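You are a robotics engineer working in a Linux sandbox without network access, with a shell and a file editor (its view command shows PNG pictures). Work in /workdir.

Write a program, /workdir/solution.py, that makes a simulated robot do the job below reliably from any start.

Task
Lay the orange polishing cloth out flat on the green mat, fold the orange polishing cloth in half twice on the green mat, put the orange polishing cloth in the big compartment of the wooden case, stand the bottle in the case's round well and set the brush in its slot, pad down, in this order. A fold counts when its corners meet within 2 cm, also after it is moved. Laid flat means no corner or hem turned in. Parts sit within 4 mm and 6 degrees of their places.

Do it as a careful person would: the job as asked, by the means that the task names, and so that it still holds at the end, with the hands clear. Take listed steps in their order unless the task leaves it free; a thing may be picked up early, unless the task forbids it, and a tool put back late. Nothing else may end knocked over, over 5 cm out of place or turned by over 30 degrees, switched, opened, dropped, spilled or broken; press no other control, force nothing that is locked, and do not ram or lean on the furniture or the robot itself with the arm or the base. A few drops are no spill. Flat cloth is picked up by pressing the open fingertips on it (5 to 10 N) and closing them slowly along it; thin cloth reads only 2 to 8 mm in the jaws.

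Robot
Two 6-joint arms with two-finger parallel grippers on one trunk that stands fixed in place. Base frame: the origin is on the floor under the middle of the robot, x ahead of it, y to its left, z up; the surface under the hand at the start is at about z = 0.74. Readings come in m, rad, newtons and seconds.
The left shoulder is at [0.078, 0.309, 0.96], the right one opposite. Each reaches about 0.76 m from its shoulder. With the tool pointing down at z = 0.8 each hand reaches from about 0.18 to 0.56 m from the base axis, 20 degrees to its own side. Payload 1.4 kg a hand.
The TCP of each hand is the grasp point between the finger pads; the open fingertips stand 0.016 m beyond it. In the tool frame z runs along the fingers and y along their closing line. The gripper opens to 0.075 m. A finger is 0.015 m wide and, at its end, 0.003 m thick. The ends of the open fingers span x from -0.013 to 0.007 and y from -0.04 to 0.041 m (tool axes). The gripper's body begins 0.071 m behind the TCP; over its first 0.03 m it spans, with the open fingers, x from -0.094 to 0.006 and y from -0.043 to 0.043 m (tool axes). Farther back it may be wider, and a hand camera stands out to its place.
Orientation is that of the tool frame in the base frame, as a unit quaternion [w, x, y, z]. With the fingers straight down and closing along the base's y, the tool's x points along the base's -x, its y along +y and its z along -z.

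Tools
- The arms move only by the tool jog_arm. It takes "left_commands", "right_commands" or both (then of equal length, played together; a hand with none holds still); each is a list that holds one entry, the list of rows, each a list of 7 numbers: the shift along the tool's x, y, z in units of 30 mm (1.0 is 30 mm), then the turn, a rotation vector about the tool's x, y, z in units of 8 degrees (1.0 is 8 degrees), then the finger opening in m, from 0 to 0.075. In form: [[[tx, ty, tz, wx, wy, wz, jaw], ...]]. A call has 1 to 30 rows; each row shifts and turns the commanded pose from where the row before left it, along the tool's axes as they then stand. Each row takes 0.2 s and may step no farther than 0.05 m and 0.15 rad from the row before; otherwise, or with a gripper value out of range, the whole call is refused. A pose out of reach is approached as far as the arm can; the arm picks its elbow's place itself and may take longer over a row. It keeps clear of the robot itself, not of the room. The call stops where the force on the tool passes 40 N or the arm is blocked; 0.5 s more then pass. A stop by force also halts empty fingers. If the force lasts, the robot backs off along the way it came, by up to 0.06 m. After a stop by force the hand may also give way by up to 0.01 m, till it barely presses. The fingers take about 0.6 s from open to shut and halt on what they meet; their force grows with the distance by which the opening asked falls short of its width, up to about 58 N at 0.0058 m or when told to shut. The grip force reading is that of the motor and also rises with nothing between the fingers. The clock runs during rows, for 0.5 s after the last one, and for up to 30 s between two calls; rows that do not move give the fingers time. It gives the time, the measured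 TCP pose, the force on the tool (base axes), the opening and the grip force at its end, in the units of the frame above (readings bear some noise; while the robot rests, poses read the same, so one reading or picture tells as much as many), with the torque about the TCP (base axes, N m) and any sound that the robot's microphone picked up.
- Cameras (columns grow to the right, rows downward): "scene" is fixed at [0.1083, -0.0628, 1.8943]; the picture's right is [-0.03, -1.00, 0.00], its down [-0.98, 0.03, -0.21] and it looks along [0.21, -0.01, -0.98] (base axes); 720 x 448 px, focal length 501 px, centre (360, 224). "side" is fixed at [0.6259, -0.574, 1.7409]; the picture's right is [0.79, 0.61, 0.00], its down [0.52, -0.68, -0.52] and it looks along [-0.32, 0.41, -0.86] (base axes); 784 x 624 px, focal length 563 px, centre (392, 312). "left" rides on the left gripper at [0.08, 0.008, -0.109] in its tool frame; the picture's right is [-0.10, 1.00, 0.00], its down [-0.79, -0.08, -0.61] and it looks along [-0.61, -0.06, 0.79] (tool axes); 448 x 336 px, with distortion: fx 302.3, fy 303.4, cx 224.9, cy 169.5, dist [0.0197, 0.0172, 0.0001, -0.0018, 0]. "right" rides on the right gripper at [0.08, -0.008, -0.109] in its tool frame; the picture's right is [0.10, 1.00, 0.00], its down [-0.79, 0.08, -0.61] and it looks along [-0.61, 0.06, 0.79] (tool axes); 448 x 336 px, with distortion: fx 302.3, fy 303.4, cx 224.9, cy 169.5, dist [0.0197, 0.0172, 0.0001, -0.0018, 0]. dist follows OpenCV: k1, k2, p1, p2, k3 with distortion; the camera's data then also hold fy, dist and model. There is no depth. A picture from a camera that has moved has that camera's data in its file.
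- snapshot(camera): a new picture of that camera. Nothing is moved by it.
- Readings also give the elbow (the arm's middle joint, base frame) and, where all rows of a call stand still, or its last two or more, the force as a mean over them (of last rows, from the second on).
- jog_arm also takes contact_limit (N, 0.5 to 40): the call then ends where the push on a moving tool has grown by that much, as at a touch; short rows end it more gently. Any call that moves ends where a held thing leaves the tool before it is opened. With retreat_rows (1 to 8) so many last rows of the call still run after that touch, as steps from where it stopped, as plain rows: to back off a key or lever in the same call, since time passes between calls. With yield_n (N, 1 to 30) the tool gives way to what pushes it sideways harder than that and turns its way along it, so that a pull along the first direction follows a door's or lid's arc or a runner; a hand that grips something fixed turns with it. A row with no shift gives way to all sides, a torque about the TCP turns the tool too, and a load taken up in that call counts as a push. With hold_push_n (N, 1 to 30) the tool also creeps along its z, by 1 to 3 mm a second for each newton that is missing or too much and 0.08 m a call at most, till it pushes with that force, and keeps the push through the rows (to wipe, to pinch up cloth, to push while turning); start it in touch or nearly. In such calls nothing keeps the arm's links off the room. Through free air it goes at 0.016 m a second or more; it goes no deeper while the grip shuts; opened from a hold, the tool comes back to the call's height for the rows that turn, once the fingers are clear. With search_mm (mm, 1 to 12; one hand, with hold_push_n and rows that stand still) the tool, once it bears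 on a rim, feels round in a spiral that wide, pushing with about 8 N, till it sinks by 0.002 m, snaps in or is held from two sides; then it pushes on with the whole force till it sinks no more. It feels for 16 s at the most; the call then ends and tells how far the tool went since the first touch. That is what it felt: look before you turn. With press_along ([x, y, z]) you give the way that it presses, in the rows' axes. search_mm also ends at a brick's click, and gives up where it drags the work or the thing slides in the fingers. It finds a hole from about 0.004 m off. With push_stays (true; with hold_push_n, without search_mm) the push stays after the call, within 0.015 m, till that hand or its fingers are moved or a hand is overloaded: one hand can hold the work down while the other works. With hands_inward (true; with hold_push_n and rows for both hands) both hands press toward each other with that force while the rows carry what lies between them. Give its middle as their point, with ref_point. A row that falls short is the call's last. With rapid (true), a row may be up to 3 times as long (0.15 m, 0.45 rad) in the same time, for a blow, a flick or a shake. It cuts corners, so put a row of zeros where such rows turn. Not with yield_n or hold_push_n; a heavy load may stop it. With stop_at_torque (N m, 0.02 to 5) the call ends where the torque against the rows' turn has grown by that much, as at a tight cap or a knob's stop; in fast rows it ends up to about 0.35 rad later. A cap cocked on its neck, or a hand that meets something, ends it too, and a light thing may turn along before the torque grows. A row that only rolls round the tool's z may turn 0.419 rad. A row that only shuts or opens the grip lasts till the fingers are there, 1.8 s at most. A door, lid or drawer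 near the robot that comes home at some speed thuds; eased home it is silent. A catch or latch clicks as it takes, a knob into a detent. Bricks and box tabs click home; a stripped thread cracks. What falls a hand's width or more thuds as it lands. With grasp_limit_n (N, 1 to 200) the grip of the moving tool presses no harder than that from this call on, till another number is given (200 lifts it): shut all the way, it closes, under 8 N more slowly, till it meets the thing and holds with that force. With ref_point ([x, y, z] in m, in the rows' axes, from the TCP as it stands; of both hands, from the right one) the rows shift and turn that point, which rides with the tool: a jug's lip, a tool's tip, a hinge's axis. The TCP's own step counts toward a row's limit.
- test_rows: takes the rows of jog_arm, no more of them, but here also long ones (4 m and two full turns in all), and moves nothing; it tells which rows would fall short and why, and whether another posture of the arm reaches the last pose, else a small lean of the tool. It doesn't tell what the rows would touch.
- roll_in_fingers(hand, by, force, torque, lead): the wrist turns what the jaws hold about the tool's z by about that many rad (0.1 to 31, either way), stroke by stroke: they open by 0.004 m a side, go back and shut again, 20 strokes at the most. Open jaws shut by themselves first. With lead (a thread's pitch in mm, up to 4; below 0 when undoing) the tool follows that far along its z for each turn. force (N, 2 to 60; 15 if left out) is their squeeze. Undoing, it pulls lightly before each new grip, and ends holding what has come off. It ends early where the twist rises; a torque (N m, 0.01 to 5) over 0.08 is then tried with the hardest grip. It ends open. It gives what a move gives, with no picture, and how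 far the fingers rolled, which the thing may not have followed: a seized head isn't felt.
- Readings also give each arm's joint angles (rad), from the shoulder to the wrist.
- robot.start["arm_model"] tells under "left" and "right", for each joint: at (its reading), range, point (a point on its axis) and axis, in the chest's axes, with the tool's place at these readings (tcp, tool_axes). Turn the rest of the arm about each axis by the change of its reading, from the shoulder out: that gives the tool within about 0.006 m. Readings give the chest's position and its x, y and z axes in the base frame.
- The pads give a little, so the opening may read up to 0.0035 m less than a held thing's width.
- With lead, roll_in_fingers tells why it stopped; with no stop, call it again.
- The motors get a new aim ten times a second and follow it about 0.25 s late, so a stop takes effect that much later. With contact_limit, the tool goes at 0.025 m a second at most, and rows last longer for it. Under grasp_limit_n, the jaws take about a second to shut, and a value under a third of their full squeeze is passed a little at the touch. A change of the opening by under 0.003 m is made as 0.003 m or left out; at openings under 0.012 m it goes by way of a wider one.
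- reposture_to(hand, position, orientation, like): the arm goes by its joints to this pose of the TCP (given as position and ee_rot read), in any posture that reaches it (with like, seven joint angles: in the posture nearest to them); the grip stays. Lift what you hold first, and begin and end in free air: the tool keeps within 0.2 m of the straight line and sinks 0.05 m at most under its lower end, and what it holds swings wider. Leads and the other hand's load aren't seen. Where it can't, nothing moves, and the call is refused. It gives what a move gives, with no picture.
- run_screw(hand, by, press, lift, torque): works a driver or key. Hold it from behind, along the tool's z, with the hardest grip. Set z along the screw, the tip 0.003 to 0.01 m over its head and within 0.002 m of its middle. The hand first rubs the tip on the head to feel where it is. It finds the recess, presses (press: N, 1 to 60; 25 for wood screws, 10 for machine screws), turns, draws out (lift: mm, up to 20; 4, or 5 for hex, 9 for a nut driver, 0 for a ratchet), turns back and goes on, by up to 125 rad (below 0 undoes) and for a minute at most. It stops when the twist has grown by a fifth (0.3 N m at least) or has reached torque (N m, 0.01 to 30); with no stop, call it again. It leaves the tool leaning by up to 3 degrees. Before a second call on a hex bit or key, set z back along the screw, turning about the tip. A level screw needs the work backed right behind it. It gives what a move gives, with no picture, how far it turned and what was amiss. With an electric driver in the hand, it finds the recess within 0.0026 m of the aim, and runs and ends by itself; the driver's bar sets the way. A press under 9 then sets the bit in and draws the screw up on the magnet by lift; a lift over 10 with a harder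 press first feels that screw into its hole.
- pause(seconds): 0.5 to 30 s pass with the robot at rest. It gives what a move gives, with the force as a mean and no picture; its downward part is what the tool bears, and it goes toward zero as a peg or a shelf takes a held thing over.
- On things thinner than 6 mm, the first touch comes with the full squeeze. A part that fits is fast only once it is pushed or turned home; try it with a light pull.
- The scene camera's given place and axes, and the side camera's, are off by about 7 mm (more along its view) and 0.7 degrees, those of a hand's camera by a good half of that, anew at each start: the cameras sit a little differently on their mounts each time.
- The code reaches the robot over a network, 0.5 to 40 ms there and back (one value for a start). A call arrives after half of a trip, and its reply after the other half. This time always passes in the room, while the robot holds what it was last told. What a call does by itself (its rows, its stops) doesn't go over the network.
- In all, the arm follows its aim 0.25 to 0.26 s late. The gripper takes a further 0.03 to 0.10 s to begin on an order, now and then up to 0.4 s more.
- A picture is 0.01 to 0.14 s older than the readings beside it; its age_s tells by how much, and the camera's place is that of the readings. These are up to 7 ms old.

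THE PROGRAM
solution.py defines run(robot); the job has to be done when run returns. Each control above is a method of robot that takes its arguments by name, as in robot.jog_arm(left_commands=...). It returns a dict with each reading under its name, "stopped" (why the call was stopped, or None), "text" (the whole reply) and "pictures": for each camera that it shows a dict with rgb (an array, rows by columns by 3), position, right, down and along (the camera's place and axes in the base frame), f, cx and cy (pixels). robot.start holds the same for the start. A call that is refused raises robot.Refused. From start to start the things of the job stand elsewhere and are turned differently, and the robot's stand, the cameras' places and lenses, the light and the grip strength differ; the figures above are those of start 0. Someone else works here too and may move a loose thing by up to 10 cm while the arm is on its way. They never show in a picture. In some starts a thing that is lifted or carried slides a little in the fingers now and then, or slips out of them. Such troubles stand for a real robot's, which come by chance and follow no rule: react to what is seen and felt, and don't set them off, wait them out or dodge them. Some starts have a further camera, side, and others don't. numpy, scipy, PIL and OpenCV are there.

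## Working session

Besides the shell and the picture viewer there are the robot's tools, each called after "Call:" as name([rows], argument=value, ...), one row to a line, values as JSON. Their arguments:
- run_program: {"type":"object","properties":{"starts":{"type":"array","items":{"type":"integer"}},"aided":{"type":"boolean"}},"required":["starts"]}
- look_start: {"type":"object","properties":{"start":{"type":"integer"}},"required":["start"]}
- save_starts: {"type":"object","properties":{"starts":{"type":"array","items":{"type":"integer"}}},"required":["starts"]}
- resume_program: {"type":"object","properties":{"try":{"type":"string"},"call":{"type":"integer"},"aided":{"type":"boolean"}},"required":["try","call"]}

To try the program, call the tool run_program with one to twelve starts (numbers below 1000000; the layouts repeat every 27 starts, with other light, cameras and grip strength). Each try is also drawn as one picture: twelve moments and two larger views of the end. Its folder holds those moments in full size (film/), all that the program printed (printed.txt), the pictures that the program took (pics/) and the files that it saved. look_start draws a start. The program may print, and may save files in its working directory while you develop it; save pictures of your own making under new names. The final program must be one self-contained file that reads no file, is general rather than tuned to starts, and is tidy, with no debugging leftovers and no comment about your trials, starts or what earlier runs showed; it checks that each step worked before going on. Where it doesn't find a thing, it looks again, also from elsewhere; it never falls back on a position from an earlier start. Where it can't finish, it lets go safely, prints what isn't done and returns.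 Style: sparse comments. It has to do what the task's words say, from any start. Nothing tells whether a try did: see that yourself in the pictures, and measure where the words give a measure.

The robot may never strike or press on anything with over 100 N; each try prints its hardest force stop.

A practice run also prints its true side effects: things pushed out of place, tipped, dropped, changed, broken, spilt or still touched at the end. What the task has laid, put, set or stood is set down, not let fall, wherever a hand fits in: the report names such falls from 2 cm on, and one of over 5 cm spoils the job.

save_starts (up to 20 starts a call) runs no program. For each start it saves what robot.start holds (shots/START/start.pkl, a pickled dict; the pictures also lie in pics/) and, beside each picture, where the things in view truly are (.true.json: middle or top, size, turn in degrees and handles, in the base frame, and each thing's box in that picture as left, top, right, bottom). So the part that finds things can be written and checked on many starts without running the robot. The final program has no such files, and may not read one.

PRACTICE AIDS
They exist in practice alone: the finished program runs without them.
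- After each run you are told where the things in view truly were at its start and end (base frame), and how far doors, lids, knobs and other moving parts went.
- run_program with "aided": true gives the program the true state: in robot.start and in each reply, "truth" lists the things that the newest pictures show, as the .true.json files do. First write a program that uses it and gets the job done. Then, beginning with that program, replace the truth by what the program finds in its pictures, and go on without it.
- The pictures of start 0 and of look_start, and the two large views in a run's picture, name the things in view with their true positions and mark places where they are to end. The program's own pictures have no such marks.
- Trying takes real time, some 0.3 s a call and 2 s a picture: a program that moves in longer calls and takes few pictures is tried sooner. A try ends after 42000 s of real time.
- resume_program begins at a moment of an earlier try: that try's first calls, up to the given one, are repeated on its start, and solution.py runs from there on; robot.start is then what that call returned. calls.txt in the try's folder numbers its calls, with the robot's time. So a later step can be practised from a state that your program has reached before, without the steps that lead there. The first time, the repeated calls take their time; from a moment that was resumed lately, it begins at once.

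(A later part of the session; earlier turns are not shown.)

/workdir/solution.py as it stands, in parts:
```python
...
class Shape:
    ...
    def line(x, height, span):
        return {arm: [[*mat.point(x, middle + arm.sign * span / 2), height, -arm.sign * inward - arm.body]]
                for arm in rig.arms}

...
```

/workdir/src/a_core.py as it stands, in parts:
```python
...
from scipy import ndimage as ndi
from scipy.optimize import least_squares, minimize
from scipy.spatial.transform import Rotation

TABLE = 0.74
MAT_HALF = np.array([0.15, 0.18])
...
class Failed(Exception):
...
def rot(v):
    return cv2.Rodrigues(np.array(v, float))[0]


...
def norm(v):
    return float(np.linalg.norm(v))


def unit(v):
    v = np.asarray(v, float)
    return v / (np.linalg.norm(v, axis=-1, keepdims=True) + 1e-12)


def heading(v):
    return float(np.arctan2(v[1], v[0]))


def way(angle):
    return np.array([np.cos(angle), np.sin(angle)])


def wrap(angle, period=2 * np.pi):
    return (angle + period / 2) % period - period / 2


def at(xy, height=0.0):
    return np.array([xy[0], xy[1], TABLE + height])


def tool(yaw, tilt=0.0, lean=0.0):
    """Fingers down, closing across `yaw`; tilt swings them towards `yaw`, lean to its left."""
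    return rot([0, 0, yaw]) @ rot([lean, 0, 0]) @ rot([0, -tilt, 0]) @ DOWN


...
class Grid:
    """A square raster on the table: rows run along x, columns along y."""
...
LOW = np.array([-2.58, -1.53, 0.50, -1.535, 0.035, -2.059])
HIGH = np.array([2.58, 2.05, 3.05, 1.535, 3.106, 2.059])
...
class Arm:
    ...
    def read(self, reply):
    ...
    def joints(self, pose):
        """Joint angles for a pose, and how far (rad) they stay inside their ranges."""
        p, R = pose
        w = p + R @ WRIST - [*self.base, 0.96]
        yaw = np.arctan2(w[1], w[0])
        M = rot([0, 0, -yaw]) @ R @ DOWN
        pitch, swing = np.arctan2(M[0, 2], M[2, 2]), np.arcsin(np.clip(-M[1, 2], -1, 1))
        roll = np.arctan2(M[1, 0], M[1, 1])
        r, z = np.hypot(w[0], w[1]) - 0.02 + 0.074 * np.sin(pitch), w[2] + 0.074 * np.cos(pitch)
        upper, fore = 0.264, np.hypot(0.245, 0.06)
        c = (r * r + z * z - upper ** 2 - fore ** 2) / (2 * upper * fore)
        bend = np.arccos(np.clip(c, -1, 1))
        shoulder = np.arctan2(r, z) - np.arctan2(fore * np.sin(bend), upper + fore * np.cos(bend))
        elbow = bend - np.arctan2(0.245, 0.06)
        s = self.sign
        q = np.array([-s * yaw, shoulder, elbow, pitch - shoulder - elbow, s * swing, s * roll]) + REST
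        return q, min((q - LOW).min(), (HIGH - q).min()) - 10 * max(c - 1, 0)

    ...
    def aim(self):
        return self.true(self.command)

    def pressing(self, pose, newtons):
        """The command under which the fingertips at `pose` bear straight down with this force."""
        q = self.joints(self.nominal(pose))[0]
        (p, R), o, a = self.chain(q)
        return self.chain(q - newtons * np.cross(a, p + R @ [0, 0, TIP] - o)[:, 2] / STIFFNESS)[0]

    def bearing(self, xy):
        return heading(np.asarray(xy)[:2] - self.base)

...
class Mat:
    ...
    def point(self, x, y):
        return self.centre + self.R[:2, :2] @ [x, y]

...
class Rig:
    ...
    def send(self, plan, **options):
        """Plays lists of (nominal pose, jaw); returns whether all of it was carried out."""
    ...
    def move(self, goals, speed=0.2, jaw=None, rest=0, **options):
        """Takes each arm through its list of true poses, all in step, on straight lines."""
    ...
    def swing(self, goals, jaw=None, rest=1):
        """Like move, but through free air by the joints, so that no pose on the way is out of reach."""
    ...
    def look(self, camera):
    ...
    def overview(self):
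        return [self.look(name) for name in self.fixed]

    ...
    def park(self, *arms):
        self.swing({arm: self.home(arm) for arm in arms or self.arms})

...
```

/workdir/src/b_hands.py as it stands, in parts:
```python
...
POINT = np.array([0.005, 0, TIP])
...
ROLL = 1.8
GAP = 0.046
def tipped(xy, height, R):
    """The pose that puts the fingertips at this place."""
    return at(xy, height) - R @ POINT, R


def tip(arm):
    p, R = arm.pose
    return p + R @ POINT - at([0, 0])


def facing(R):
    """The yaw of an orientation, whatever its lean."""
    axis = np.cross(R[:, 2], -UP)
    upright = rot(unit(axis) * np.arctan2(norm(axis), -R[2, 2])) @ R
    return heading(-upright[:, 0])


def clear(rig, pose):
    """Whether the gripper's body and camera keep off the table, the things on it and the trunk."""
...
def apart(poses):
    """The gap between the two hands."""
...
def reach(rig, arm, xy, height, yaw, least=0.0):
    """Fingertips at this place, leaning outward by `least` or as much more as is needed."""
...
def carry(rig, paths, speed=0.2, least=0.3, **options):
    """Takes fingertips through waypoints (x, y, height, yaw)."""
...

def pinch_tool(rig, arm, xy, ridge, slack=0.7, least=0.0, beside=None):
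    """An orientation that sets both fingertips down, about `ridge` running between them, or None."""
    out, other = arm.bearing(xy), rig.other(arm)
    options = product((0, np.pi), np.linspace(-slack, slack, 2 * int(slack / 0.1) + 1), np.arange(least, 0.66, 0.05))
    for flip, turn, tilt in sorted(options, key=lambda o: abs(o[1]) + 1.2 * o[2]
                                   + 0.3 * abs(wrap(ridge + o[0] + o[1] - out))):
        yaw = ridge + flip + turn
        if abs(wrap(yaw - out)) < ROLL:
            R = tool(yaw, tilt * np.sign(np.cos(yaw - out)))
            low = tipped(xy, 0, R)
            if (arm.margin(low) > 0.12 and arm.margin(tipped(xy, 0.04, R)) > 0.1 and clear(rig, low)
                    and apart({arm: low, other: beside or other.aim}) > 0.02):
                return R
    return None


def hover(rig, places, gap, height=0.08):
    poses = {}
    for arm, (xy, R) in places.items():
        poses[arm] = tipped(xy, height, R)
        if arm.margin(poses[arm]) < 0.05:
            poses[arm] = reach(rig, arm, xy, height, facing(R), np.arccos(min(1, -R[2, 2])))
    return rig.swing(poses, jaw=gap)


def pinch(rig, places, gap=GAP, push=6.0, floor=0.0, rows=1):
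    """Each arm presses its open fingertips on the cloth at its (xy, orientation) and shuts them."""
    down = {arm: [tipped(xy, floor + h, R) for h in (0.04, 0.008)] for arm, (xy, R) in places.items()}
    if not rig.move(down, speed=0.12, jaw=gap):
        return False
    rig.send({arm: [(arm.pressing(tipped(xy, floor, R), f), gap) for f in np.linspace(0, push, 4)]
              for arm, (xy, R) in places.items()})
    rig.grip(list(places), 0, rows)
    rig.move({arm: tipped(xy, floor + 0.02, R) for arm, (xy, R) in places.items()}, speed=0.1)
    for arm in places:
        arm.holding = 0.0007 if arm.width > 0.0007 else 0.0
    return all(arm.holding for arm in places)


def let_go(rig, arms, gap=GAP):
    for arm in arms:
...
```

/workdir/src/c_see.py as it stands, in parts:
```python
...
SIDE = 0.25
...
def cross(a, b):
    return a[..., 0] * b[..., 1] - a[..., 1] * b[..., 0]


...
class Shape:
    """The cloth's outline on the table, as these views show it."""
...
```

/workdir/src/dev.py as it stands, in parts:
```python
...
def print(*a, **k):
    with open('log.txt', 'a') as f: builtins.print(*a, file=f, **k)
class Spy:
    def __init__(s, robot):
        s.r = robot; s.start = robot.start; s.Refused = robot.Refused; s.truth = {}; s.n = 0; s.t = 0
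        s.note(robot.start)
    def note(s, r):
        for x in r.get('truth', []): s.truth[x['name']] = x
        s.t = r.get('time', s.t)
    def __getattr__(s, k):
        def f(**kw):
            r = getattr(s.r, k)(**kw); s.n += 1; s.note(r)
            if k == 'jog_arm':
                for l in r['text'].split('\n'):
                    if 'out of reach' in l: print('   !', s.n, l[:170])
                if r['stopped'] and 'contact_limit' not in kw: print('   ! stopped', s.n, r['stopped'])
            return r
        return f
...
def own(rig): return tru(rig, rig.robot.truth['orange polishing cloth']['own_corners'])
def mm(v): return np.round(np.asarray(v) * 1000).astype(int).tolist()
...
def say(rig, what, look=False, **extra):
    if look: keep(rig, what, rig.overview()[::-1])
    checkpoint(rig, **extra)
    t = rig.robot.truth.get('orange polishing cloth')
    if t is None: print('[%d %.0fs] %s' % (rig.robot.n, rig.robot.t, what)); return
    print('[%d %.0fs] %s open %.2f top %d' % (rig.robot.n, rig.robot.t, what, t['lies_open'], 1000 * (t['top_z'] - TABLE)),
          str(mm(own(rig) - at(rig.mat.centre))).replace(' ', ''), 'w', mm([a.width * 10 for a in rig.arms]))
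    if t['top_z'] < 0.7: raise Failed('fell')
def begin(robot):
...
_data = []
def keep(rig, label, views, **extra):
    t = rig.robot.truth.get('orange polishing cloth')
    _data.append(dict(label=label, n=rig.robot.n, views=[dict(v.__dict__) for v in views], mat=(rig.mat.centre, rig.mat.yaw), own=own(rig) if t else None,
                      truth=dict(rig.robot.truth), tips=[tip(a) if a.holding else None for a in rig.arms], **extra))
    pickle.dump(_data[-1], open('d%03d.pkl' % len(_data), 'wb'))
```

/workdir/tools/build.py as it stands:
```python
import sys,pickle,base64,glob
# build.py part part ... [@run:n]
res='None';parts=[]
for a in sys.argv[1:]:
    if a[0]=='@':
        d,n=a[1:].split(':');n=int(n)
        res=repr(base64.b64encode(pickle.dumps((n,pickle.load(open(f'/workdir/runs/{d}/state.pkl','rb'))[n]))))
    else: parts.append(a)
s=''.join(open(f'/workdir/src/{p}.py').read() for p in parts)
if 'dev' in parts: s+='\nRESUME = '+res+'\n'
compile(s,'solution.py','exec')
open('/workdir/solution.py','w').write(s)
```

```bash
cd /workdir && python3 - <<'EOF'
s=open('src/a_core.py').read()
s=s.replace("        return q, min((q - LOW).min(), (HIGH - q).min()) - 10 * max(c - 1, 0)","        return q, min(((q - LOW) * [1, 1, 0.4, 1, 1, 1]).min(), (HIGH - q).min()) - 10 * max(c - 1, 0)")
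s=s.replace("from scipy.optimize import least_squares, minimize\n","")
open('src/a_core.py','w').write(s)

s=open('src/b_hands.py').read()
s=s[:s.index('def pinch_tool')]
s+='''def pinch_tool(rig, arm, xy, ridge, slack=0.7, least=0.0, beside=None):
    """An orientation that sets both fingertips down, about `ridge` running between them, or None."""
    out, other = arm.bearing(xy), rig.other(arm)
    options = product((0, np.pi), np.linspace(-slack, slack, 2 * int(slack / 0.1) + 1), np.arange(least, 0.66, 0.05))
    options = sorted(options, key=lambda o: 2 * abs(o[1]) + 1.2 * o[2] + 0.3 * abs(wrap(ridge + o[0] + o[1] - out)))
    for margin, (flip, turn, tilt) in product((0.1, 0.04), options):
        yaw = ridge + flip + turn
        if abs(wrap(yaw - out)) < ROLL:
            R = tool(yaw, tilt * np.sign(np.cos(yaw - out)))
            low = tipped(xy, 0, R)
            if (arm.margin(low) > margin and arm.margin(tipped(xy, 0.03, R)) > margin - 0.02 and clear(rig, low)
                    and apart({arm: low, other: beside or other.aim}) > 0.015):
                return R
    return None


def hover(rig, places, gap, height=0.07):
    """Holds each hand over its place so that its camera has the place in sight."""
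    poses = {}
    for arm, (xy, R) in places.items():
        sight = R @ unit([-0.36, 0, 1])
        p = at(xy) - R @ arm.lens
        poses[arm] = p + sight * (TABLE + height - (p + R @ POINT)[2]) / sight[2], R
        if arm.margin(poses[arm]) < 0.02 or not clear(rig, poses[arm]):
            poses[arm] = reach(rig, arm, xy, height, facing(R), np.arccos(min(1, -R[2, 2])))
    return rig.swing(poses, jaw=gap)


def pinch(rig, places, gap=GAP, push=6.0, floor=0.0, rows=4):
    """Each arm presses its open fingertips on the cloth at its (xy, orientation) and shuts them."""
    down = {arm: [tipped(xy, floor + h, R) for h in (0.03, 0.008)] for arm, (xy, R) in places.items()}
    if not rig.move(down, speed=0.12, jaw=gap):
        return False
    rig.send({arm: [(arm.pressing(tipped(xy, floor, R), f), gap) for f in np.linspace(0, push, 4)]
              for arm, (xy, R) in places.items()})
    rig.grip(list(places), 0, rows)
    rig.move({arm: tipped(xy, floor + 0.015, R) for arm, (xy, R) in places.items()}, speed=0.1)
    for arm in places:
        arm.holding = 0.0007 if arm.width > 0.0007 else 0.0
    return all(arm.holding for arm in places)


def let_go(rig, arms, gap=0.025):
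    for arm in arms:
        arm.holding = 0.0
    rig.grip(arms, gap)
    carry(rig, {arm: [[*tip(arm)[:2], max(tip(arm)[2], 0.09), facing(arm.aim[1])]] for arm in arms}, speed=0.15)


def iron(rig, places, gap=GAP + 0.004, shift=(0, 0), push=2.5):
    """Undoes a pinch: the fingertips bear lightly on the cloth and spread it as they open."""
    rig.move({arm: tipped(xy, 0.006, R) for arm, (xy, R) in places.items()}, speed=0.1)
    for arm in places:
        arm.holding = 0.0
    rig.send({arm: [(arm.pressing(tipped(xy + t * np.array(shift), 0, R), push), t * gap)
                    for t in (0, 0, 0.25, 0.5, 0.75, 1, 1)] for arm, (xy, R) in places.items()})
    rig.move({arm: [tipped(xy + shift, h, R) for h in (0.01, 0.04)] for arm, (xy, R) in places.items()}, speed=0.12)


def stroke(rig, strokes):
    """Each arm sets its shut fingertips on the cloth and drags it along its (from, to, force)."""
    tools = {}
    for arm, (start, end, _) in strokes.items():
        far = max(start, end, key=lambda xy: norm(xy - arm.base))
        yaw = arm.bearing(far) - 1.5 * arm.sign * (norm(far - arm.base) > 0.57)
        tools[arm] = reach(rig, arm, far, 0.01, yaw, 0.3)[1]
    rig.swing({arm: reach(rig, arm, strokes[arm][0], 0.06, facing(R), np.arccos(-R[2, 2]))
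               for arm, R in tools.items()}, jaw=0)
    rig.move({arm: [tipped(strokes[arm][0], h, R) for h in (0.03, 0.006)] for arm, R in tools.items()}, speed=0.12)
    count = 1 + int(max(norm(end - start) for start, end, _ in strokes.values()) / 0.01)
    shares = np.r_[0, 0, np.arange(1, count + 1) / count, 1]
    rig.send({arm: [(arm.pressing(tipped(start + (end - start) * t, 0, tools[arm]), push), 0) for t in shares]
              for arm, (start, end, push) in strokes.items()})
    rig.move({arm: [tipped(strokes[arm][1], h, R) for h in (0.01, 0.03)] for arm, R in tools.items()}, speed=0.12)
    rig.park()
'''
open('src/b_hands.py','w').write(s)

s=open('src/c_see.py').read()
s+='''
    def box(self):
        """The four outermost points, by their signs along x and y, and how far the outline strays from their sides."""
        yaw = wrap(np.radians(cv2.minAreaRect(self.ring.astype(np.float32))[2]), np.pi / 2)
        keys = (1, 1), (-1, 1), (-1, -1), (1, -1)
        points = np.array([self.ring[np.argmax(self.ring @ way(yaw + heading(key)))] for key in keys])
        outside = cross(self.ring[:, None] - points, unit(np.roll(points, -1, 0) - points)).max(1)
        return dict(zip(keys, points)), np.abs(outside).max()

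    def misfit(self, size):
        """The pose of the rectangle of this size that fits best, and the outline's greatest distance from it."""
        centre, half = self.centre, np.array(size) / 2
        yaw = wrap(np.radians(cv2.minAreaRect(self.ring.astype(np.float32))[2]), np.pi / 2)
        for _ in range(4):
            axes = rot([0, 0, yaw])[:2, :2]
            local = (self.ring - centre) @ axes
            over = np.abs(local) - half
            out = axes.T[np.argmax(over, 1)] * np.sign(local[np.arange(len(local)), np.argmax(over, 1)])[:, None]
            step = np.linalg.lstsq(np.c_[out, cross(self.ring - centre, out)], over.max(1), rcond=None)[0]
            centre, yaw = centre + step[:2], yaw + step[2]
        blunt = [np.linalg.norm(local - half * key, axis=1).min() - self.grain for key in product((-1, 1), repeat=2)]
        return centre, yaw, max(np.abs(over.max(1)).max(), *blunt)
'''
open('src/c_see.py','w').write(s)
EOF
cat > src/d_spread.py <<'EOF'


# ---------------------------------------------------------------- spreading the cloth

HEM = 0.008


def survey(rig):
    views = rig.overview()
    shape = Shape(views, Grid(rig.mat.point(0, -0.1), 0.48, 0.0015), rig.obstacles)
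    keep(rig, 'survey', views)  # DEV
    return shape


def lane(rig):
    """Where across the mat both arms work best."""
    return np.clip(-rig.mat.centre[1], -0.035, 0.035)


def inside(xy, inward, closing, gap):
    """The spot nearest to a corner at which both open fingertips stand on the cloth."""
    sides = [way(heading(inward) + turn) for turn in (-np.pi / 4, np.pi / 4)]
    return xy + sum(u * (HEM + 0.003 * abs(cross(u, closing)) + gap / 2 * abs(u @ closing)) for u in sides)


def closer(rig, arm, xy, inward):
    """The corner near `xy` as the hand's camera shows it, or None if there is no cloth there."""
    view = rig.look(arm)
    close = Shape([view], Grid(xy, 0.09, 0.0007), rig.obstacles)
    keep(rig, 'close', [view], xy=xy, corner=True)  # DEV
    if close.area < 0.001 or np.linalg.norm(close.ring - xy, axis=1).min() > 0.02:
        return None
    for c in close.corners:
        if norm(c.xy - xy) < 0.015 and c.known > 0.5 and c.blunt < 0.01:
            return c.xy, c.inward
    return close.ring[np.argmin(np.linalg.norm(close.ring - xy, axis=1))], inward


def take(rig, corners, gap=GAP, slack=0.7):
    """Each arm pinches its corner (xy, inward, turn), the ridge being turned from the corner's middle line."""
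    def places(arms):
        found = {}
        for arm in arms:
            xy, inward, turn = corners[arm]
            ridge = heading(inward) + turn
            R = pinch_tool(rig, arm, inside(xy, inward, way(ridge + np.pi / 2), gap), ridge, slack,
                           0.3 * (len(corners) - 1))
            if R is None:
                print('   no tool', arm.side, mm(xy - rig.mat.centre))  # DEV
                return None
            found[arm] = inside(xy, inward, R[:2, 1], gap), R
            arm.body = wrap(heading(inward) - facing(R))
        return found

    corners = dict(corners)
    for _ in range(3):
        arms = [arm for arm in corners if not arm.holding]
        plan = places(arms)
        if plan is None or not hover(rig, {arm: ((xy + corners[arm][0]) / 2, R) for arm, (xy, R) in plan.items()}, gap):
            return False
        for arm in arms:
            seen = closer(rig, arm, *corners[arm][:2])
            if seen is None:
                print('   not there')  # DEV
                return False
            corners[arm] = (*seen, corners[arm][2])
        plan = places(arms)
        if plan is None:
            return False
        ok = pinch(rig, plan, gap)
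        for arm in arms: d = np.linalg.norm(_data[-1]['own'][:, :2] - corners[arm][0], axis=1); print('   take', arm.side, mm(corners[arm][0] - rig.mat.centre), 'c%d miss %d' % (d.argmin(), 1000 * d.min()), 'body %.1f tilt %.2f gap %d' % (arm.body, np.arccos(-plan[arm][1][2, 2]), gap * 1000), 'w %d' % (arm.width * 1e4))  # DEV
        if ok:
            return True
        let_go(rig, [arm for arm in arms if not arm.holding])
        gap += 0.01
    return False


def release(rig, arms):
    let_go(rig, arms)
    rig.park(*arms)


def trail(rig, arm, length=0.33):
    """Lets the cloth hang from one hand and draws it out on the table, its tail towards the other arm."""
    mat, s = rig.mat, arm.sign
    start = mat.point(-0.10, -0.12 * s + (s < 0) * 0.04)
    start[1] = np.clip(start[1], -0.16, 0.06)
    along = unit([0.42, 0.9 * s])
    yaw = heading(-along) - arm.body
    here = tip(arm)
    carry(rig, {arm: [[*(here[:2] + start) / 2, length - 0.05, yaw], [*start, length + 0.02, yaw]]}, rest=2)
    carry(rig, {arm: [[*(start + along * 0.13), length - 0.08, yaw],
                      [*(start + along * (length + 0.04)), 0.035 + 0.015 * s, yaw]]}, speed=0.15, least=0.45)


def sweep(rig, span, path, inward, across=None, **options):
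    """Takes both hands abreast through waypoints (x on the mat, height)."""
    across = lane(rig) if across is None else across
    carry(rig, {arm: [[*rig.mat.point(x, across + arm.sign * span / 2), height, -arm.sign * inward - arm.body]
                      for x, height in path] for arm in rig.arms}, **options)


def lay(rig, span, depth, away, inward):
    """Lets the cloth hang between both hands and draws it down on the mat, away from the robot or towards it."""
    start, end = (-0.16, 0.085) if away else (min(0.18, 0.71 - rig.mat.centre[0]), -0.085)
    now = norm((tip(rig.left) - tip(rig.right))[:2])
    sweep(rig, min(now, span), [(0.0, depth + 0.02)], inward, least=0.4)
    sweep(rig, span, [(start, depth + 0.025)], inward, least=0.4, rest=2)
    say(rig, '  hang %.3f' % norm(tip(rig.left) - tip(rig.right)))  # DEV
    sweep(rig, span, [(start + 0.4 * (end - start), depth - 0.035), (end, 0.015)], inward, speed=0.15, least=0.4)


def put_down(rig):
    """Lets go of the two near corners so that the pinches come undone."""
    places = {}
    for arm in rig.arms:
        xy = tip(arm)[:2]
        places[arm] = xy, pinch_tool(rig, arm, xy, facing(arm.aim[1]), 0.3, 0.3)
    if all(R is not None for _, R in places.values()):
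        iron(rig, places, shift=(-0.022, 0))
    release(rig, rig.arms)


def first_hold(rig, shape, tried):
    for c, arm in product(shape.corners, (rig.right, rig.left)):
        fresh = all(norm(c.xy - xy) > 0.015 for xy in tried)
        if fresh and c.known > 0.5 and pinch_tool(rig, arm, c.xy + 0.03 * c.inward, heading(c.inward)) is not None:
            tried.append(c.xy)
            return take(rig, {arm: (c.xy, c.inward, 0)}, 0.04)
    tried.clear()
    return False


def second_corner(rig, holder):
    """From any hold on the cloth to a hold on two neighbouring corners."""
    trail(rig, holder)
    free, shape, grip = rig.other(holder), survey(rig), tip(holder)[:2]
    far = np.linalg.norm(shape.ring - grip, axis=1)
    say(rig, 'trail %s far %.3f' % (holder.side, far.max()))  # DEV
    tails = [(c.xy, c.inward) for c in shape.corners if norm(c.xy - grip) > far.max() - 0.03]
    xy, inward = tails[0] if tails else (shape.ring[np.argmax(far)], shape.inward[np.argmax(far)])
    if not take(rig, {free: (xy, inward, 0)}, 0.036):
        return False
    lay(rig, norm((tip(free) - tip(holder))[:2]) + 0.015, 0.19, True, np.pi / 2)
    release(rig, [holder])
    holder, free = free, holder
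    shape, grip = survey(rig), tip(holder)[:2]
    say(rig, 'folded')  # DEV
    print('   corners', [(mm(c.xy - rig.mat.centre), mm(norm(c.xy - grip)), round(float(c.cost), 1), round(float(max(u @ unit(grip - c.xy) for u in c.sides)), 2), 'T' if np.linalg.norm(own(rig)[:, :2] - c.xy, axis=1).min() < 0.01 else '') for c in shape.corners[:3]])  # DEV
    for c in shape.corners:
        edge = max(c.sides, key=lambda u: u @ (grip - c.xy))
        if (0.185 < norm(c.xy - grip) < 0.25 and c.cost < 25 and edge @ unit(grip - c.xy) > 0.93
                and c.xy[0] < grip[0] - 0.08):
            return take(rig, {free: (c.xy, c.inward, np.pi / 4 * np.sign(cross(c.inward, edge)))})
    return False


def stretch(rig, shape):
    """Drags the corners, two opposite ones at a time, to where those of the flat cloth belong."""
    centre = np.array([-0.008, lane(rig)])
    done = None
    for _ in range(4):
        corners, _ = shape.box()
        moves = {key: rig.mat.point(*(centre + np.array(key) * (SIDE / 2 + 0.002))) - xy for key, xy in corners.items()}
        misfit = shape.misfit((SIDE, SIDE))[2]
        say(rig, '  stretch misfit %d moves %d' % (1000 * misfit, 1000 * max(map(norm, moves.values()))))  # DEV
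        if misfit < 0.006 and max(map(norm, moves.values())) < 0.012:
            break
        k = -done if done else max((1, -1), key=lambda k: max(moves[-k, 1] @ [-k, 1], moves[k, -1] @ [k, -1]))
        stroke(rig, {arm: (corners[key] - 0.014 * np.array(key), corners[key] - 0.014 * np.array(key) + moves[key], 3.0)
                     for arm, key in ((rig.left, (-k, 1)), (rig.right, (k, -1)))})
        shape, done = survey(rig), k
    return shape


def is_flat(rig, shape):
    return (shape.misfit((SIDE, SIDE))[2] < 0.007
            and (np.abs(rig.mat.local(shape.ring)) < MAT_HALF + 0.002).all())


def relay(rig, shape):
    """Takes a half spread cloth by its near edge and lays it anew; turned over if that edge is not clean."""
    corners, _ = shape.box()
    along = unit(corners[-1, 1] - corners[-1, -1])
    clean = norm(corners[-1, 1] - corners[-1, -1]) > 0.225 and all(
        any(norm(c.xy - corners[-1, s]) < 0.012 and c.cost < 12 for c in shape.corners) for s in (1, -1))
    say(rig, 'relay clean %s' % clean)  # DEV
    if take(rig, {arm: (corners[-1, arm.sign], way(heading(along) - np.pi / 2 - arm.sign * np.pi / 4), -arm.sign * np.pi / 4)
                  for arm in rig.arms}, slack=0.4):
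        lay(rig, norm((tip(rig.left) - tip(rig.right))[:2]) + 0.004, 0.2, not clean, np.pi / 4)
        if clean:
            put_down(rig)
    release(rig, rig.arms)


def spread(rig):
    tried, relays = [], 0
    for _ in range(30):
        try:
            holder = next((arm for arm in rig.arms if arm.holding), None)
            if holder:
                release(rig, [rig.other(holder)])
                if second_corner(rig, holder):
                    lay(rig, 0.2, 0.2, False, np.pi / 4)
                    put_down(rig)
                    relays = 0
                continue
            rig.park()
            shape = survey(rig)
            say(rig, 'free area %.2f stray %d' % (shape.area / SIDE ** 2, 1000 * shape.box()[1]))  # DEV
            if shape.area > 0.75 * SIDE ** 2 and shape.box()[1] < 0.02:
                shape = stretch(rig, shape)
                if is_flat(rig, shape):
                    return shape
            if shape.area > 0.65 * SIDE ** 2 and relays < 3:
                relays += 1
                relay(rig, shape)
            else:
                first_hold(rig, shape, tried)
        except Slipped as slip:
            print(slip)  # DEV
            pass
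    raise Failed("the cloth would not lie flat")
EOF
cat > src/exp8.py <<'EOF'
def main(robot):
    rig = begin(robot)
    rig.obstacles = [(rig.mat.point(-0.04, 0.365), np.array([0.0975, 0.1675]), 0.035)]
    spread(rig)
    say(rig, 'FLAT')
EOF
python3 - <<'EOF'
s=open('/workdir/src/dev.py').read()
s=s.replace("            r = getattr(s.r, k)(**kw); s.n += 1; s.note(r)\n","            if s.t > LIMIT: raise Failed('dev limit')\n            r = getattr(s.r, k)(**kw); s.n += 1; s.note(r)\n").replace("class Spy:","LIMIT = 600\nclass Spy:")
open('/workdir/src/dev.py','w').write(s)
EOF
python3 tools/build.py a_core b_hands c_see d_spread dev exp8
```

```text
(no output)
```

Call:
run_program(starts=[0,5,8,12,17,21], aided=true)

```text
start 0: the program ran to its end; ended at 602 s after 353 calls; force stops 0; side effects: care cloth is still touched; picture: runs/027_start0/film.png
truly, at the start (base frame, m): orange polishing cloth middle [0.447, -0.444, 0.756], its own corners [[0.411, -0.342, 0.741], [0.452, -0.416, 0.741], [0.53, -0.51, 0.741], [0.487, -0.414, 0.741]], 26% lying open; green mat top [0.475, -0.155, 0.74], turned -90.0 degrees; big compartment of the wooden case top [0.435, 0.198, 0.75], turned -90.0 degrees; cleaner bottle middle [0.5, 0.435, 0.789], turned -43.0 degrees; record brush middle [0.399, 0.332, 0.76], turned -81.0 degrees; cleaning job tray middle [0.435, 0.21, 0.747], turned -90.0 degrees; wooden case middle [0.435, 0.168, 0.758], turned -90.0 degrees
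truly, at the end (base frame, m): orange polishing cloth middle [0.484, -0.211, 0.749], its own corners [[0.54, -0.352, 0.767], [0.48, -0.188, 0.749], [0.469, -0.033, 0.759], [0.446, -0.228, 0.741]], 36% lying open; green mat top [0.475, -0.155, 0.74], turned -90.0 degrees; big compartment of the wooden case top [0.435, 0.198, 0.75], turned -90.0 degrees; cleaner bottle middle [0.5, 0.435, 0.789], turned -43.0 degrees; record brush middle [0.399, 0.332, 0.76], turned -81.0 degrees; cleaning job tray middle [0.435, 0.21, 0.747], turned -90.0 degrees; wooden case middle [0.435, 0.168, 0.758], turned -90.0 degrees
truly, parts that move: channel one fader slides from 0 (shut) to 70 (open) mm: 0 at the start, 0 to 0 on the way, 0 at the end; channel two fader slides from 0 (shut) to 70 (open) mm: 8 at the start, 8 to 8 on the way, 8 at the end; channel three fader slides from 0 (shut) to 70 (open) mm: 4 at the start, 4 to 4 on the way, 4 at the end; channel four fader slides from 0 (shut) to 70 (open) mm: 0 at the start, 0 to 0 on the way, 0 at the end; channel five fader slides from 0 (shut) to 70 (open) mm: 8 at the start, 8 to 8 on the way, 8 at the end; instrument amplifier gain knob turns from -135 (shut) to 135 (open) degrees: 40 at the start, 40 to 40 on the way, 40 at the end

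start 5: the program ran to its end; ended at 159 s after 99 calls; force stops 0; side effects: none; picture: runs/027_start5/film.png
truly, at the start (base frame, m): orange polishing cloth middle [0.467, -0.252, 0.757], its own corners [[0.46, -0.149, 0.741], [0.478, -0.227, 0.741], [0.525, -0.346, 0.741], [0.504, -0.221, 0.75]], 23% lying open; green mat top [0.475, 0.045, 0.74], turned -90.0 degrees; big compartment of the wooden case top [0.435, 0.398, 0.75], turned -90.0 degrees; cleaner bottle middle [0.495, 0.646, 0.789], turned -20.0 degrees; record brush middle [0.399, 0.532, 0.76], turned -81.0 degrees; cleaning job tray middle [0.435, 0.41, 0.747], turned -90.0 degrees; wooden case middle [0.435, 0.368, 0.758], turned -90.0 degrees
truly, at the end (base frame, m): orange polishing cloth middle [0.47, 0.009, 0.741], its own corners [[0.344, 0.138, 0.746], [0.341, -0.113, 0.745], [0.597, -0.118, 0.749], [0.594, 0.133, 0.741]], 99% lying open; green mat top [0.475, 0.045, 0.74], turned -90.0 degrees; big compartment of the wooden case top [0.435, 0.398, 0.75], turned -90.0 degrees; cleaner bottle middle [0.495, 0.646, 0.789], turned -20.0 degrees; record brush middle [0.399, 0.532, 0.76], turned -81.0 degrees; cleaning job tray middle [0.435, 0.41, 0.747], turned -90.0 degrees; wooden case middle [0.435, 0.368, 0.758], turned -90.0 degrees; channel one fader middle [0.435, -0.597, 0.789], slid to 0.0 (shut 0.0, open 0.07); channel two fader middle [0.431, -0.628, 0.789], slid to 0.008 (shut 0.0, open 0.07); channel three fader middle [0.416, -0.655, 0.789], slid to 0.004 (shut 0.0, open 0.07); channel four fader middle [0.401, -0.681, 0.789], slid to 0.0 (shut 0.0, open 0.07); channel five fader middle [0.397, -0.712, 0.789], slid to 0.008 (shut 0.0, open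 0.07); channel six fader middle [0.382, -0.738, 0.789], slid to 0.004 (shut 0.0, open 0.07); effect fader middle [0.367, -0.764, 0.789], slid to 0.0 (shut 0.0, open 0.07); group fader middle [0.354, -0.796, 0.789], slid to 0.0 (shut 0.0, open 0.07); mixer effect mute button middle [0.385, -0.79, 0.787], slid to -0.0 (shut 0.0, open 0.002)
truly, parts that move: channel one fader slides from 0 (shut) to 70 (open) mm: 0 at the start, 0 to 0 on the way, 0 at the end; channel two fader slides from 0 (shut) to 70 (open) mm: 8 at the start, 8 to 8 on the way, 8 at the end; channel three fader slides from 0 (shut) to 70 (open) mm: 4 at the start, 4 to 4 on the way, 4 at the end; channel four fader slides from 0 (shut) to 70 (open) mm: 0 at the start, 0 to 0 on the way, 0 at the end; channel five fader slides from 0 (shut) to 70 (open) mm: 8 at the start, 8 to 8 on the way, 8 at the end; channel six fader slides from 0 (shut) to 70 (open) mm: 4 at the start, 4 to 4 on the way, 4 at the end; effect fader slides from 0 (shut) to 70 (open) mm: 0 at the start, 0 to 0 on the way, 0 at the end; group fader slides from 0 (shut) to 70 (open) mm: 0 at the start, 0 to 0 on the way, 0 at the end

start 8: the program ran to its end; ended at 225 s after 137 calls; force stops 0; side effects: none; picture: runs/027_start8/film.png
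truly, at the start (base frame, m): orange polishing cloth middle [0.462, -0.385, 0.754], its own corners [[0.44, -0.281, 0.741], [0.469, -0.356, 0.741], [0.56, -0.476, 0.741], [0.374, -0.395, 0.741]], 35% lying open; green mat top [0.425, -0.055, 0.74], turned -90.0 degrees; big compartment of the wooden case top [0.385, 0.298, 0.75], turned -90.0 degrees; cleaner bottle middle [0.453, 0.543, 0.789], turned -13.0 degrees; record brush middle [0.349, 0.432, 0.76], turned -81.0 degrees; cleaning job tray middle [0.385, 0.31, 0.747], turned -90.0 degrees; wooden case middle [0.385, 0.268, 0.758], turned -90.0 degrees
truly, at the end (base frame, m): orange polishing cloth middle [0.421, -0.023, 0.741], its own corners [[0.294, 0.104, 0.743], [0.547, 0.102, 0.741], [0.545, -0.15, 0.741], [0.292, -0.147, 0.741]], 99% lying open; green mat top [0.425, -0.055, 0.74], turned -90.0 degrees; big compartment of the wooden case top [0.385, 0.298, 0.75], turned -90.0 degrees; cleaner bottle middle [0.453, 0.543, 0.789], turned -13.0 degrees; record brush middle [0.349, 0.432, 0.76], turned -81.0 degrees; cleaning job tray middle [0.385, 0.31, 0.747], turned -90.0 degrees; wooden case middle [0.385, 0.268, 0.758], turned -90.0 degrees; channel one fader middle [0.384, -0.697, 0.789], slid to 0.0 (shut 0.0, open 0.07); channel two fader middle [0.381, -0.728, 0.789], slid to 0.008 (shut 0.0, open 0.07); channel three fader middle [0.366, -0.755, 0.789], slid to 0.004 (shut 0.0, open 0.07); channel four fader middle [0.351, -0.781, 0.789], slid to 0.0 (shut 0.0, open 0.07); channel five fader middle [0.347, -0.812, 0.789], slid to 0.008 (shut 0.0, open 0.07)
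truly, parts that move: channel one fader slides from 0 (shut) to 70 (open) mm: 0 at the start, 0 to 0 on the way, 0 at the end; channel two fader slides from 0 (shut) to 70 (open) mm: 8 at the start, 8 to 8 on the way, 8 at the end; channel three fader slides from 0 (shut) to 70 (open) mm: 4 at the start, 4 to 4 on the way, 4 at the end; channel four fader slides from 0 (shut) to 70 (open) mm: 0 at the start, 0 to 0 on the way, 0 at the end; channel five fader slides from 0 (shut) to 70 (open) mm: 8 at the start, 8 to 8 on the way, 8 at the end; channel six fader slides from 0 (shut) to 70 (open) mm: 4 at the start, 4 to 4 on the way, 4 at the end

start 12: the program ran to its end; ended at 600 s after 348 calls; force stops 0; side effects: care cloth is still touched; picture: runs/027_start12/film.png
truly, at the start (base frame, m): orange polishing cloth middle [0.416, -0.271, 0.757], its own corners [[0.419, -0.165, 0.741], [0.415, -0.247, 0.741], [0.467, -0.361, 0.741], [0.456, -0.253, 0.741]], 25% lying open; green mat top [0.475, -0.005, 0.74], turned -90.0 degrees; big compartment of the wooden case top [0.435, 0.348, 0.75], turned -90.0 degrees; cleaner bottle middle [0.472, 0.583, 0.789], turned -25.0 degrees; record brush middle [0.399, 0.482, 0.76], turned -81.0 degrees; cleaning job tray middle [0.435, 0.36, 0.747], turned -90.0 degrees; wooden case middle [0.435, 0.318, 0.758], turned -90.0 degrees
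truly, at the end (base frame, m): orange polishing cloth middle [0.487, -0.042, 0.91], its own corners [[0.511, -0.139, 0.76], [0.462, -0.118, 0.956], [0.448, 0.114, 0.95], [0.471, -0.093, 0.967]], 17% lying open; green mat top [0.475, -0.005, 0.74], turned -90.0 degrees; big compartment of the wooden case top [0.435, 0.348, 0.75], turned -90.0 degrees; cleaner bottle middle [0.472, 0.583, 0.789], turned -25.0 degrees; record brush middle [0.399, 0.482, 0.76], turned -81.0 degrees; wooden case middle [0.435, 0.318, 0.758], turned -90.0 degrees; cleaning job tray middle [0.435, 0.36, 0.747], turned -90.0 degrees
truly, parts that move: channel one fader slides from 0 (shut) to 70 (open) mm: 0 at the start, 0 to 0 on the way, 0 at the end; channel two fader slides from 0 (shut) to 70 (open) mm: 8 at the start, 8 to 8 on the way, 8 at the end; channel three fader slides from 0 (shut) to 70 (open) mm: 4 at the start, 4 to 4 on the way, 4 at the end; channel four fader slides from 0 (shut) to 70 (open) mm: 0 at the start, 0 to 0 on the way, 0 at the end; channel five fader slides from 0 (shut) to 70 (open) mm: 8 at the start, 8 to 8 on the way, 8 at the end; channel six fader slides from 0 (shut) to 70 (open) mm: 4 at the start, 4 to 4 on the way, 4 at the end; effect fader slides from 0 (shut) to 70 (open) mm: 0 at the start, 0 to 0 on the way, 0 at the end

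start 17: the program ran to its end; ended at 601 s after 333 calls; force stops 0; side effects: care cloth is still touched; picture: runs/027_start17/film.png
truly, at the start (base frame, m): orange polishing cloth middle [0.537, -0.404, 0.756], its own corners [[0.508, -0.298, 0.741], [0.546, -0.376, 0.741], [0.597, -0.468, 0.741], [0.564, -0.379, 0.741]], 28% lying open; green mat top [0.525, -0.055, 0.74], turned -90.0 degrees; big compartment of the wooden case top [0.485, 0.298, 0.75], turned -90.0 degrees; cleaner bottle middle [0.471, 0.549, 0.789], turned 42.0 degrees; record brush middle [0.449, 0.432, 0.76], turned -81.0 degrees; cleaning job tray middle [0.485, 0.31, 0.747], turned -90.0 degrees; wooden case middle [0.485, 0.268, 0.758], turned -90.0 degrees
truly, at the end (base frame, m): orange polishing cloth middle [0.578, -0.016, 0.745], its own corners [[0.603, -0.183, 0.76], [0.483, 0.009, 0.741], [0.601, 0.147, 0.741], [0.506, -0.024, 0.741]], 46% lying open; green mat top [0.525, -0.055, 0.74], turned -90.0 degrees; big compartment of the wooden case top [0.485, 0.298, 0.75], turned -90.0 degrees; cleaner bottle middle [0.471, 0.549, 0.789], turned 42.0 degrees; record brush middle [0.449, 0.432, 0.76], turned -81.0 degrees; cleaning job tray middle [0.485, 0.31, 0.747], turned -90.0 degrees; wooden case middle [0.485, 0.268, 0.758], turned -90.0 degrees
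truly, parts that move: channel one fader slides from 0 (shut) to 70 (open) mm: 0 at the start, 0 to 0 on the way, 0 at the end; channel two fader slides from 0 (shut) to 70 (open) mm: 8 at the start, 8 to 8 on the way, 8 at the end; channel three fader slides from 0 (shut) to 70 (open) mm: 4 at the start, 4 to 4 on the way, 4 at the end; channel four fader slides from 0 (shut) to 70 (open) mm: 0 at the start, 0 to 0 on the way, 0 at the end

start 21: the program ran to its end; ended at 152 s after 99 calls; force stops 0; side effects: none; picture: runs/027_start21/film.png
truly, at the start (base frame, m): orange polishing cloth middle [0.498, -0.327, 0.757], its own corners [[0.483, -0.223, 0.741], [0.485, -0.309, 0.741], [0.556, -0.415, 0.741], [0.536, -0.292, 0.741]], 26% lying open; green mat top [0.575, -0.055, 0.74], turned -90.0 degrees; big compartment of the wooden case top [0.535, 0.298, 0.75], turned -90.0 degrees; cleaner bottle middle [0.585, 0.518, 0.789], turned -89.0 degrees; record brush middle [0.499, 0.432, 0.76], turned -81.0 degrees; cleaning job tray middle [0.535, 0.31, 0.747], turned -90.0 degrees; wooden case middle [0.535, 0.268, 0.758], turned -90.0 degrees
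truly, at the end (base frame, m): orange polishing cloth middle [0.567, -0.025, 0.741], its own corners [[0.438, 0.105, 0.741], [0.441, -0.148, 0.752], [0.696, -0.152, 0.744], [0.691, 0.099, 0.741]], 98% lying open; green mat top [0.575, -0.055, 0.74], turned -90.0 degrees; big compartment of the wooden case top [0.535, 0.298, 0.75], turned -90.0 degrees; cleaner bottle middle [0.585, 0.518, 0.789], turned -89.0 degrees; record brush middle [0.499, 0.432, 0.76], turned -81.0 degrees; cleaning job tray middle [0.535, 0.31, 0.747], turned -90.0 degrees; wooden case middle [0.535, 0.268, 0.758], turned -90.0 degrees; channel one fader middle [0.534, -0.698, 0.789], slid to 0.0 (shut 0.0, open 0.07)
truly, parts that move: channel one fader slides from 0 (shut) to 70 (open) mm: 0 at the start, 0 to 0 on the way, 0 at the end; channel two fader slides from 0 (shut) to 70 (open) mm: 8 at the start, 8 to 8 on the way, 8 at the end; channel three fader slides from 0 (shut) to 70 (open) mm: 4 at the start, 4 to 4 on the way, 4 at the end; channel four fader slides from 0 (shut) to 70 (open) mm: 0 at the start, 0 to 0 on the way, 0 at the end; channel five fader slides from 0 (shut) to 70 (open) mm: 8 at the start, 8 to 8 on the way, 8 at the end; channel six fader slides from 0 (shut) to 70 (open) mm: 4 at the start, 4 to 4 on the way, 4 at the end
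```

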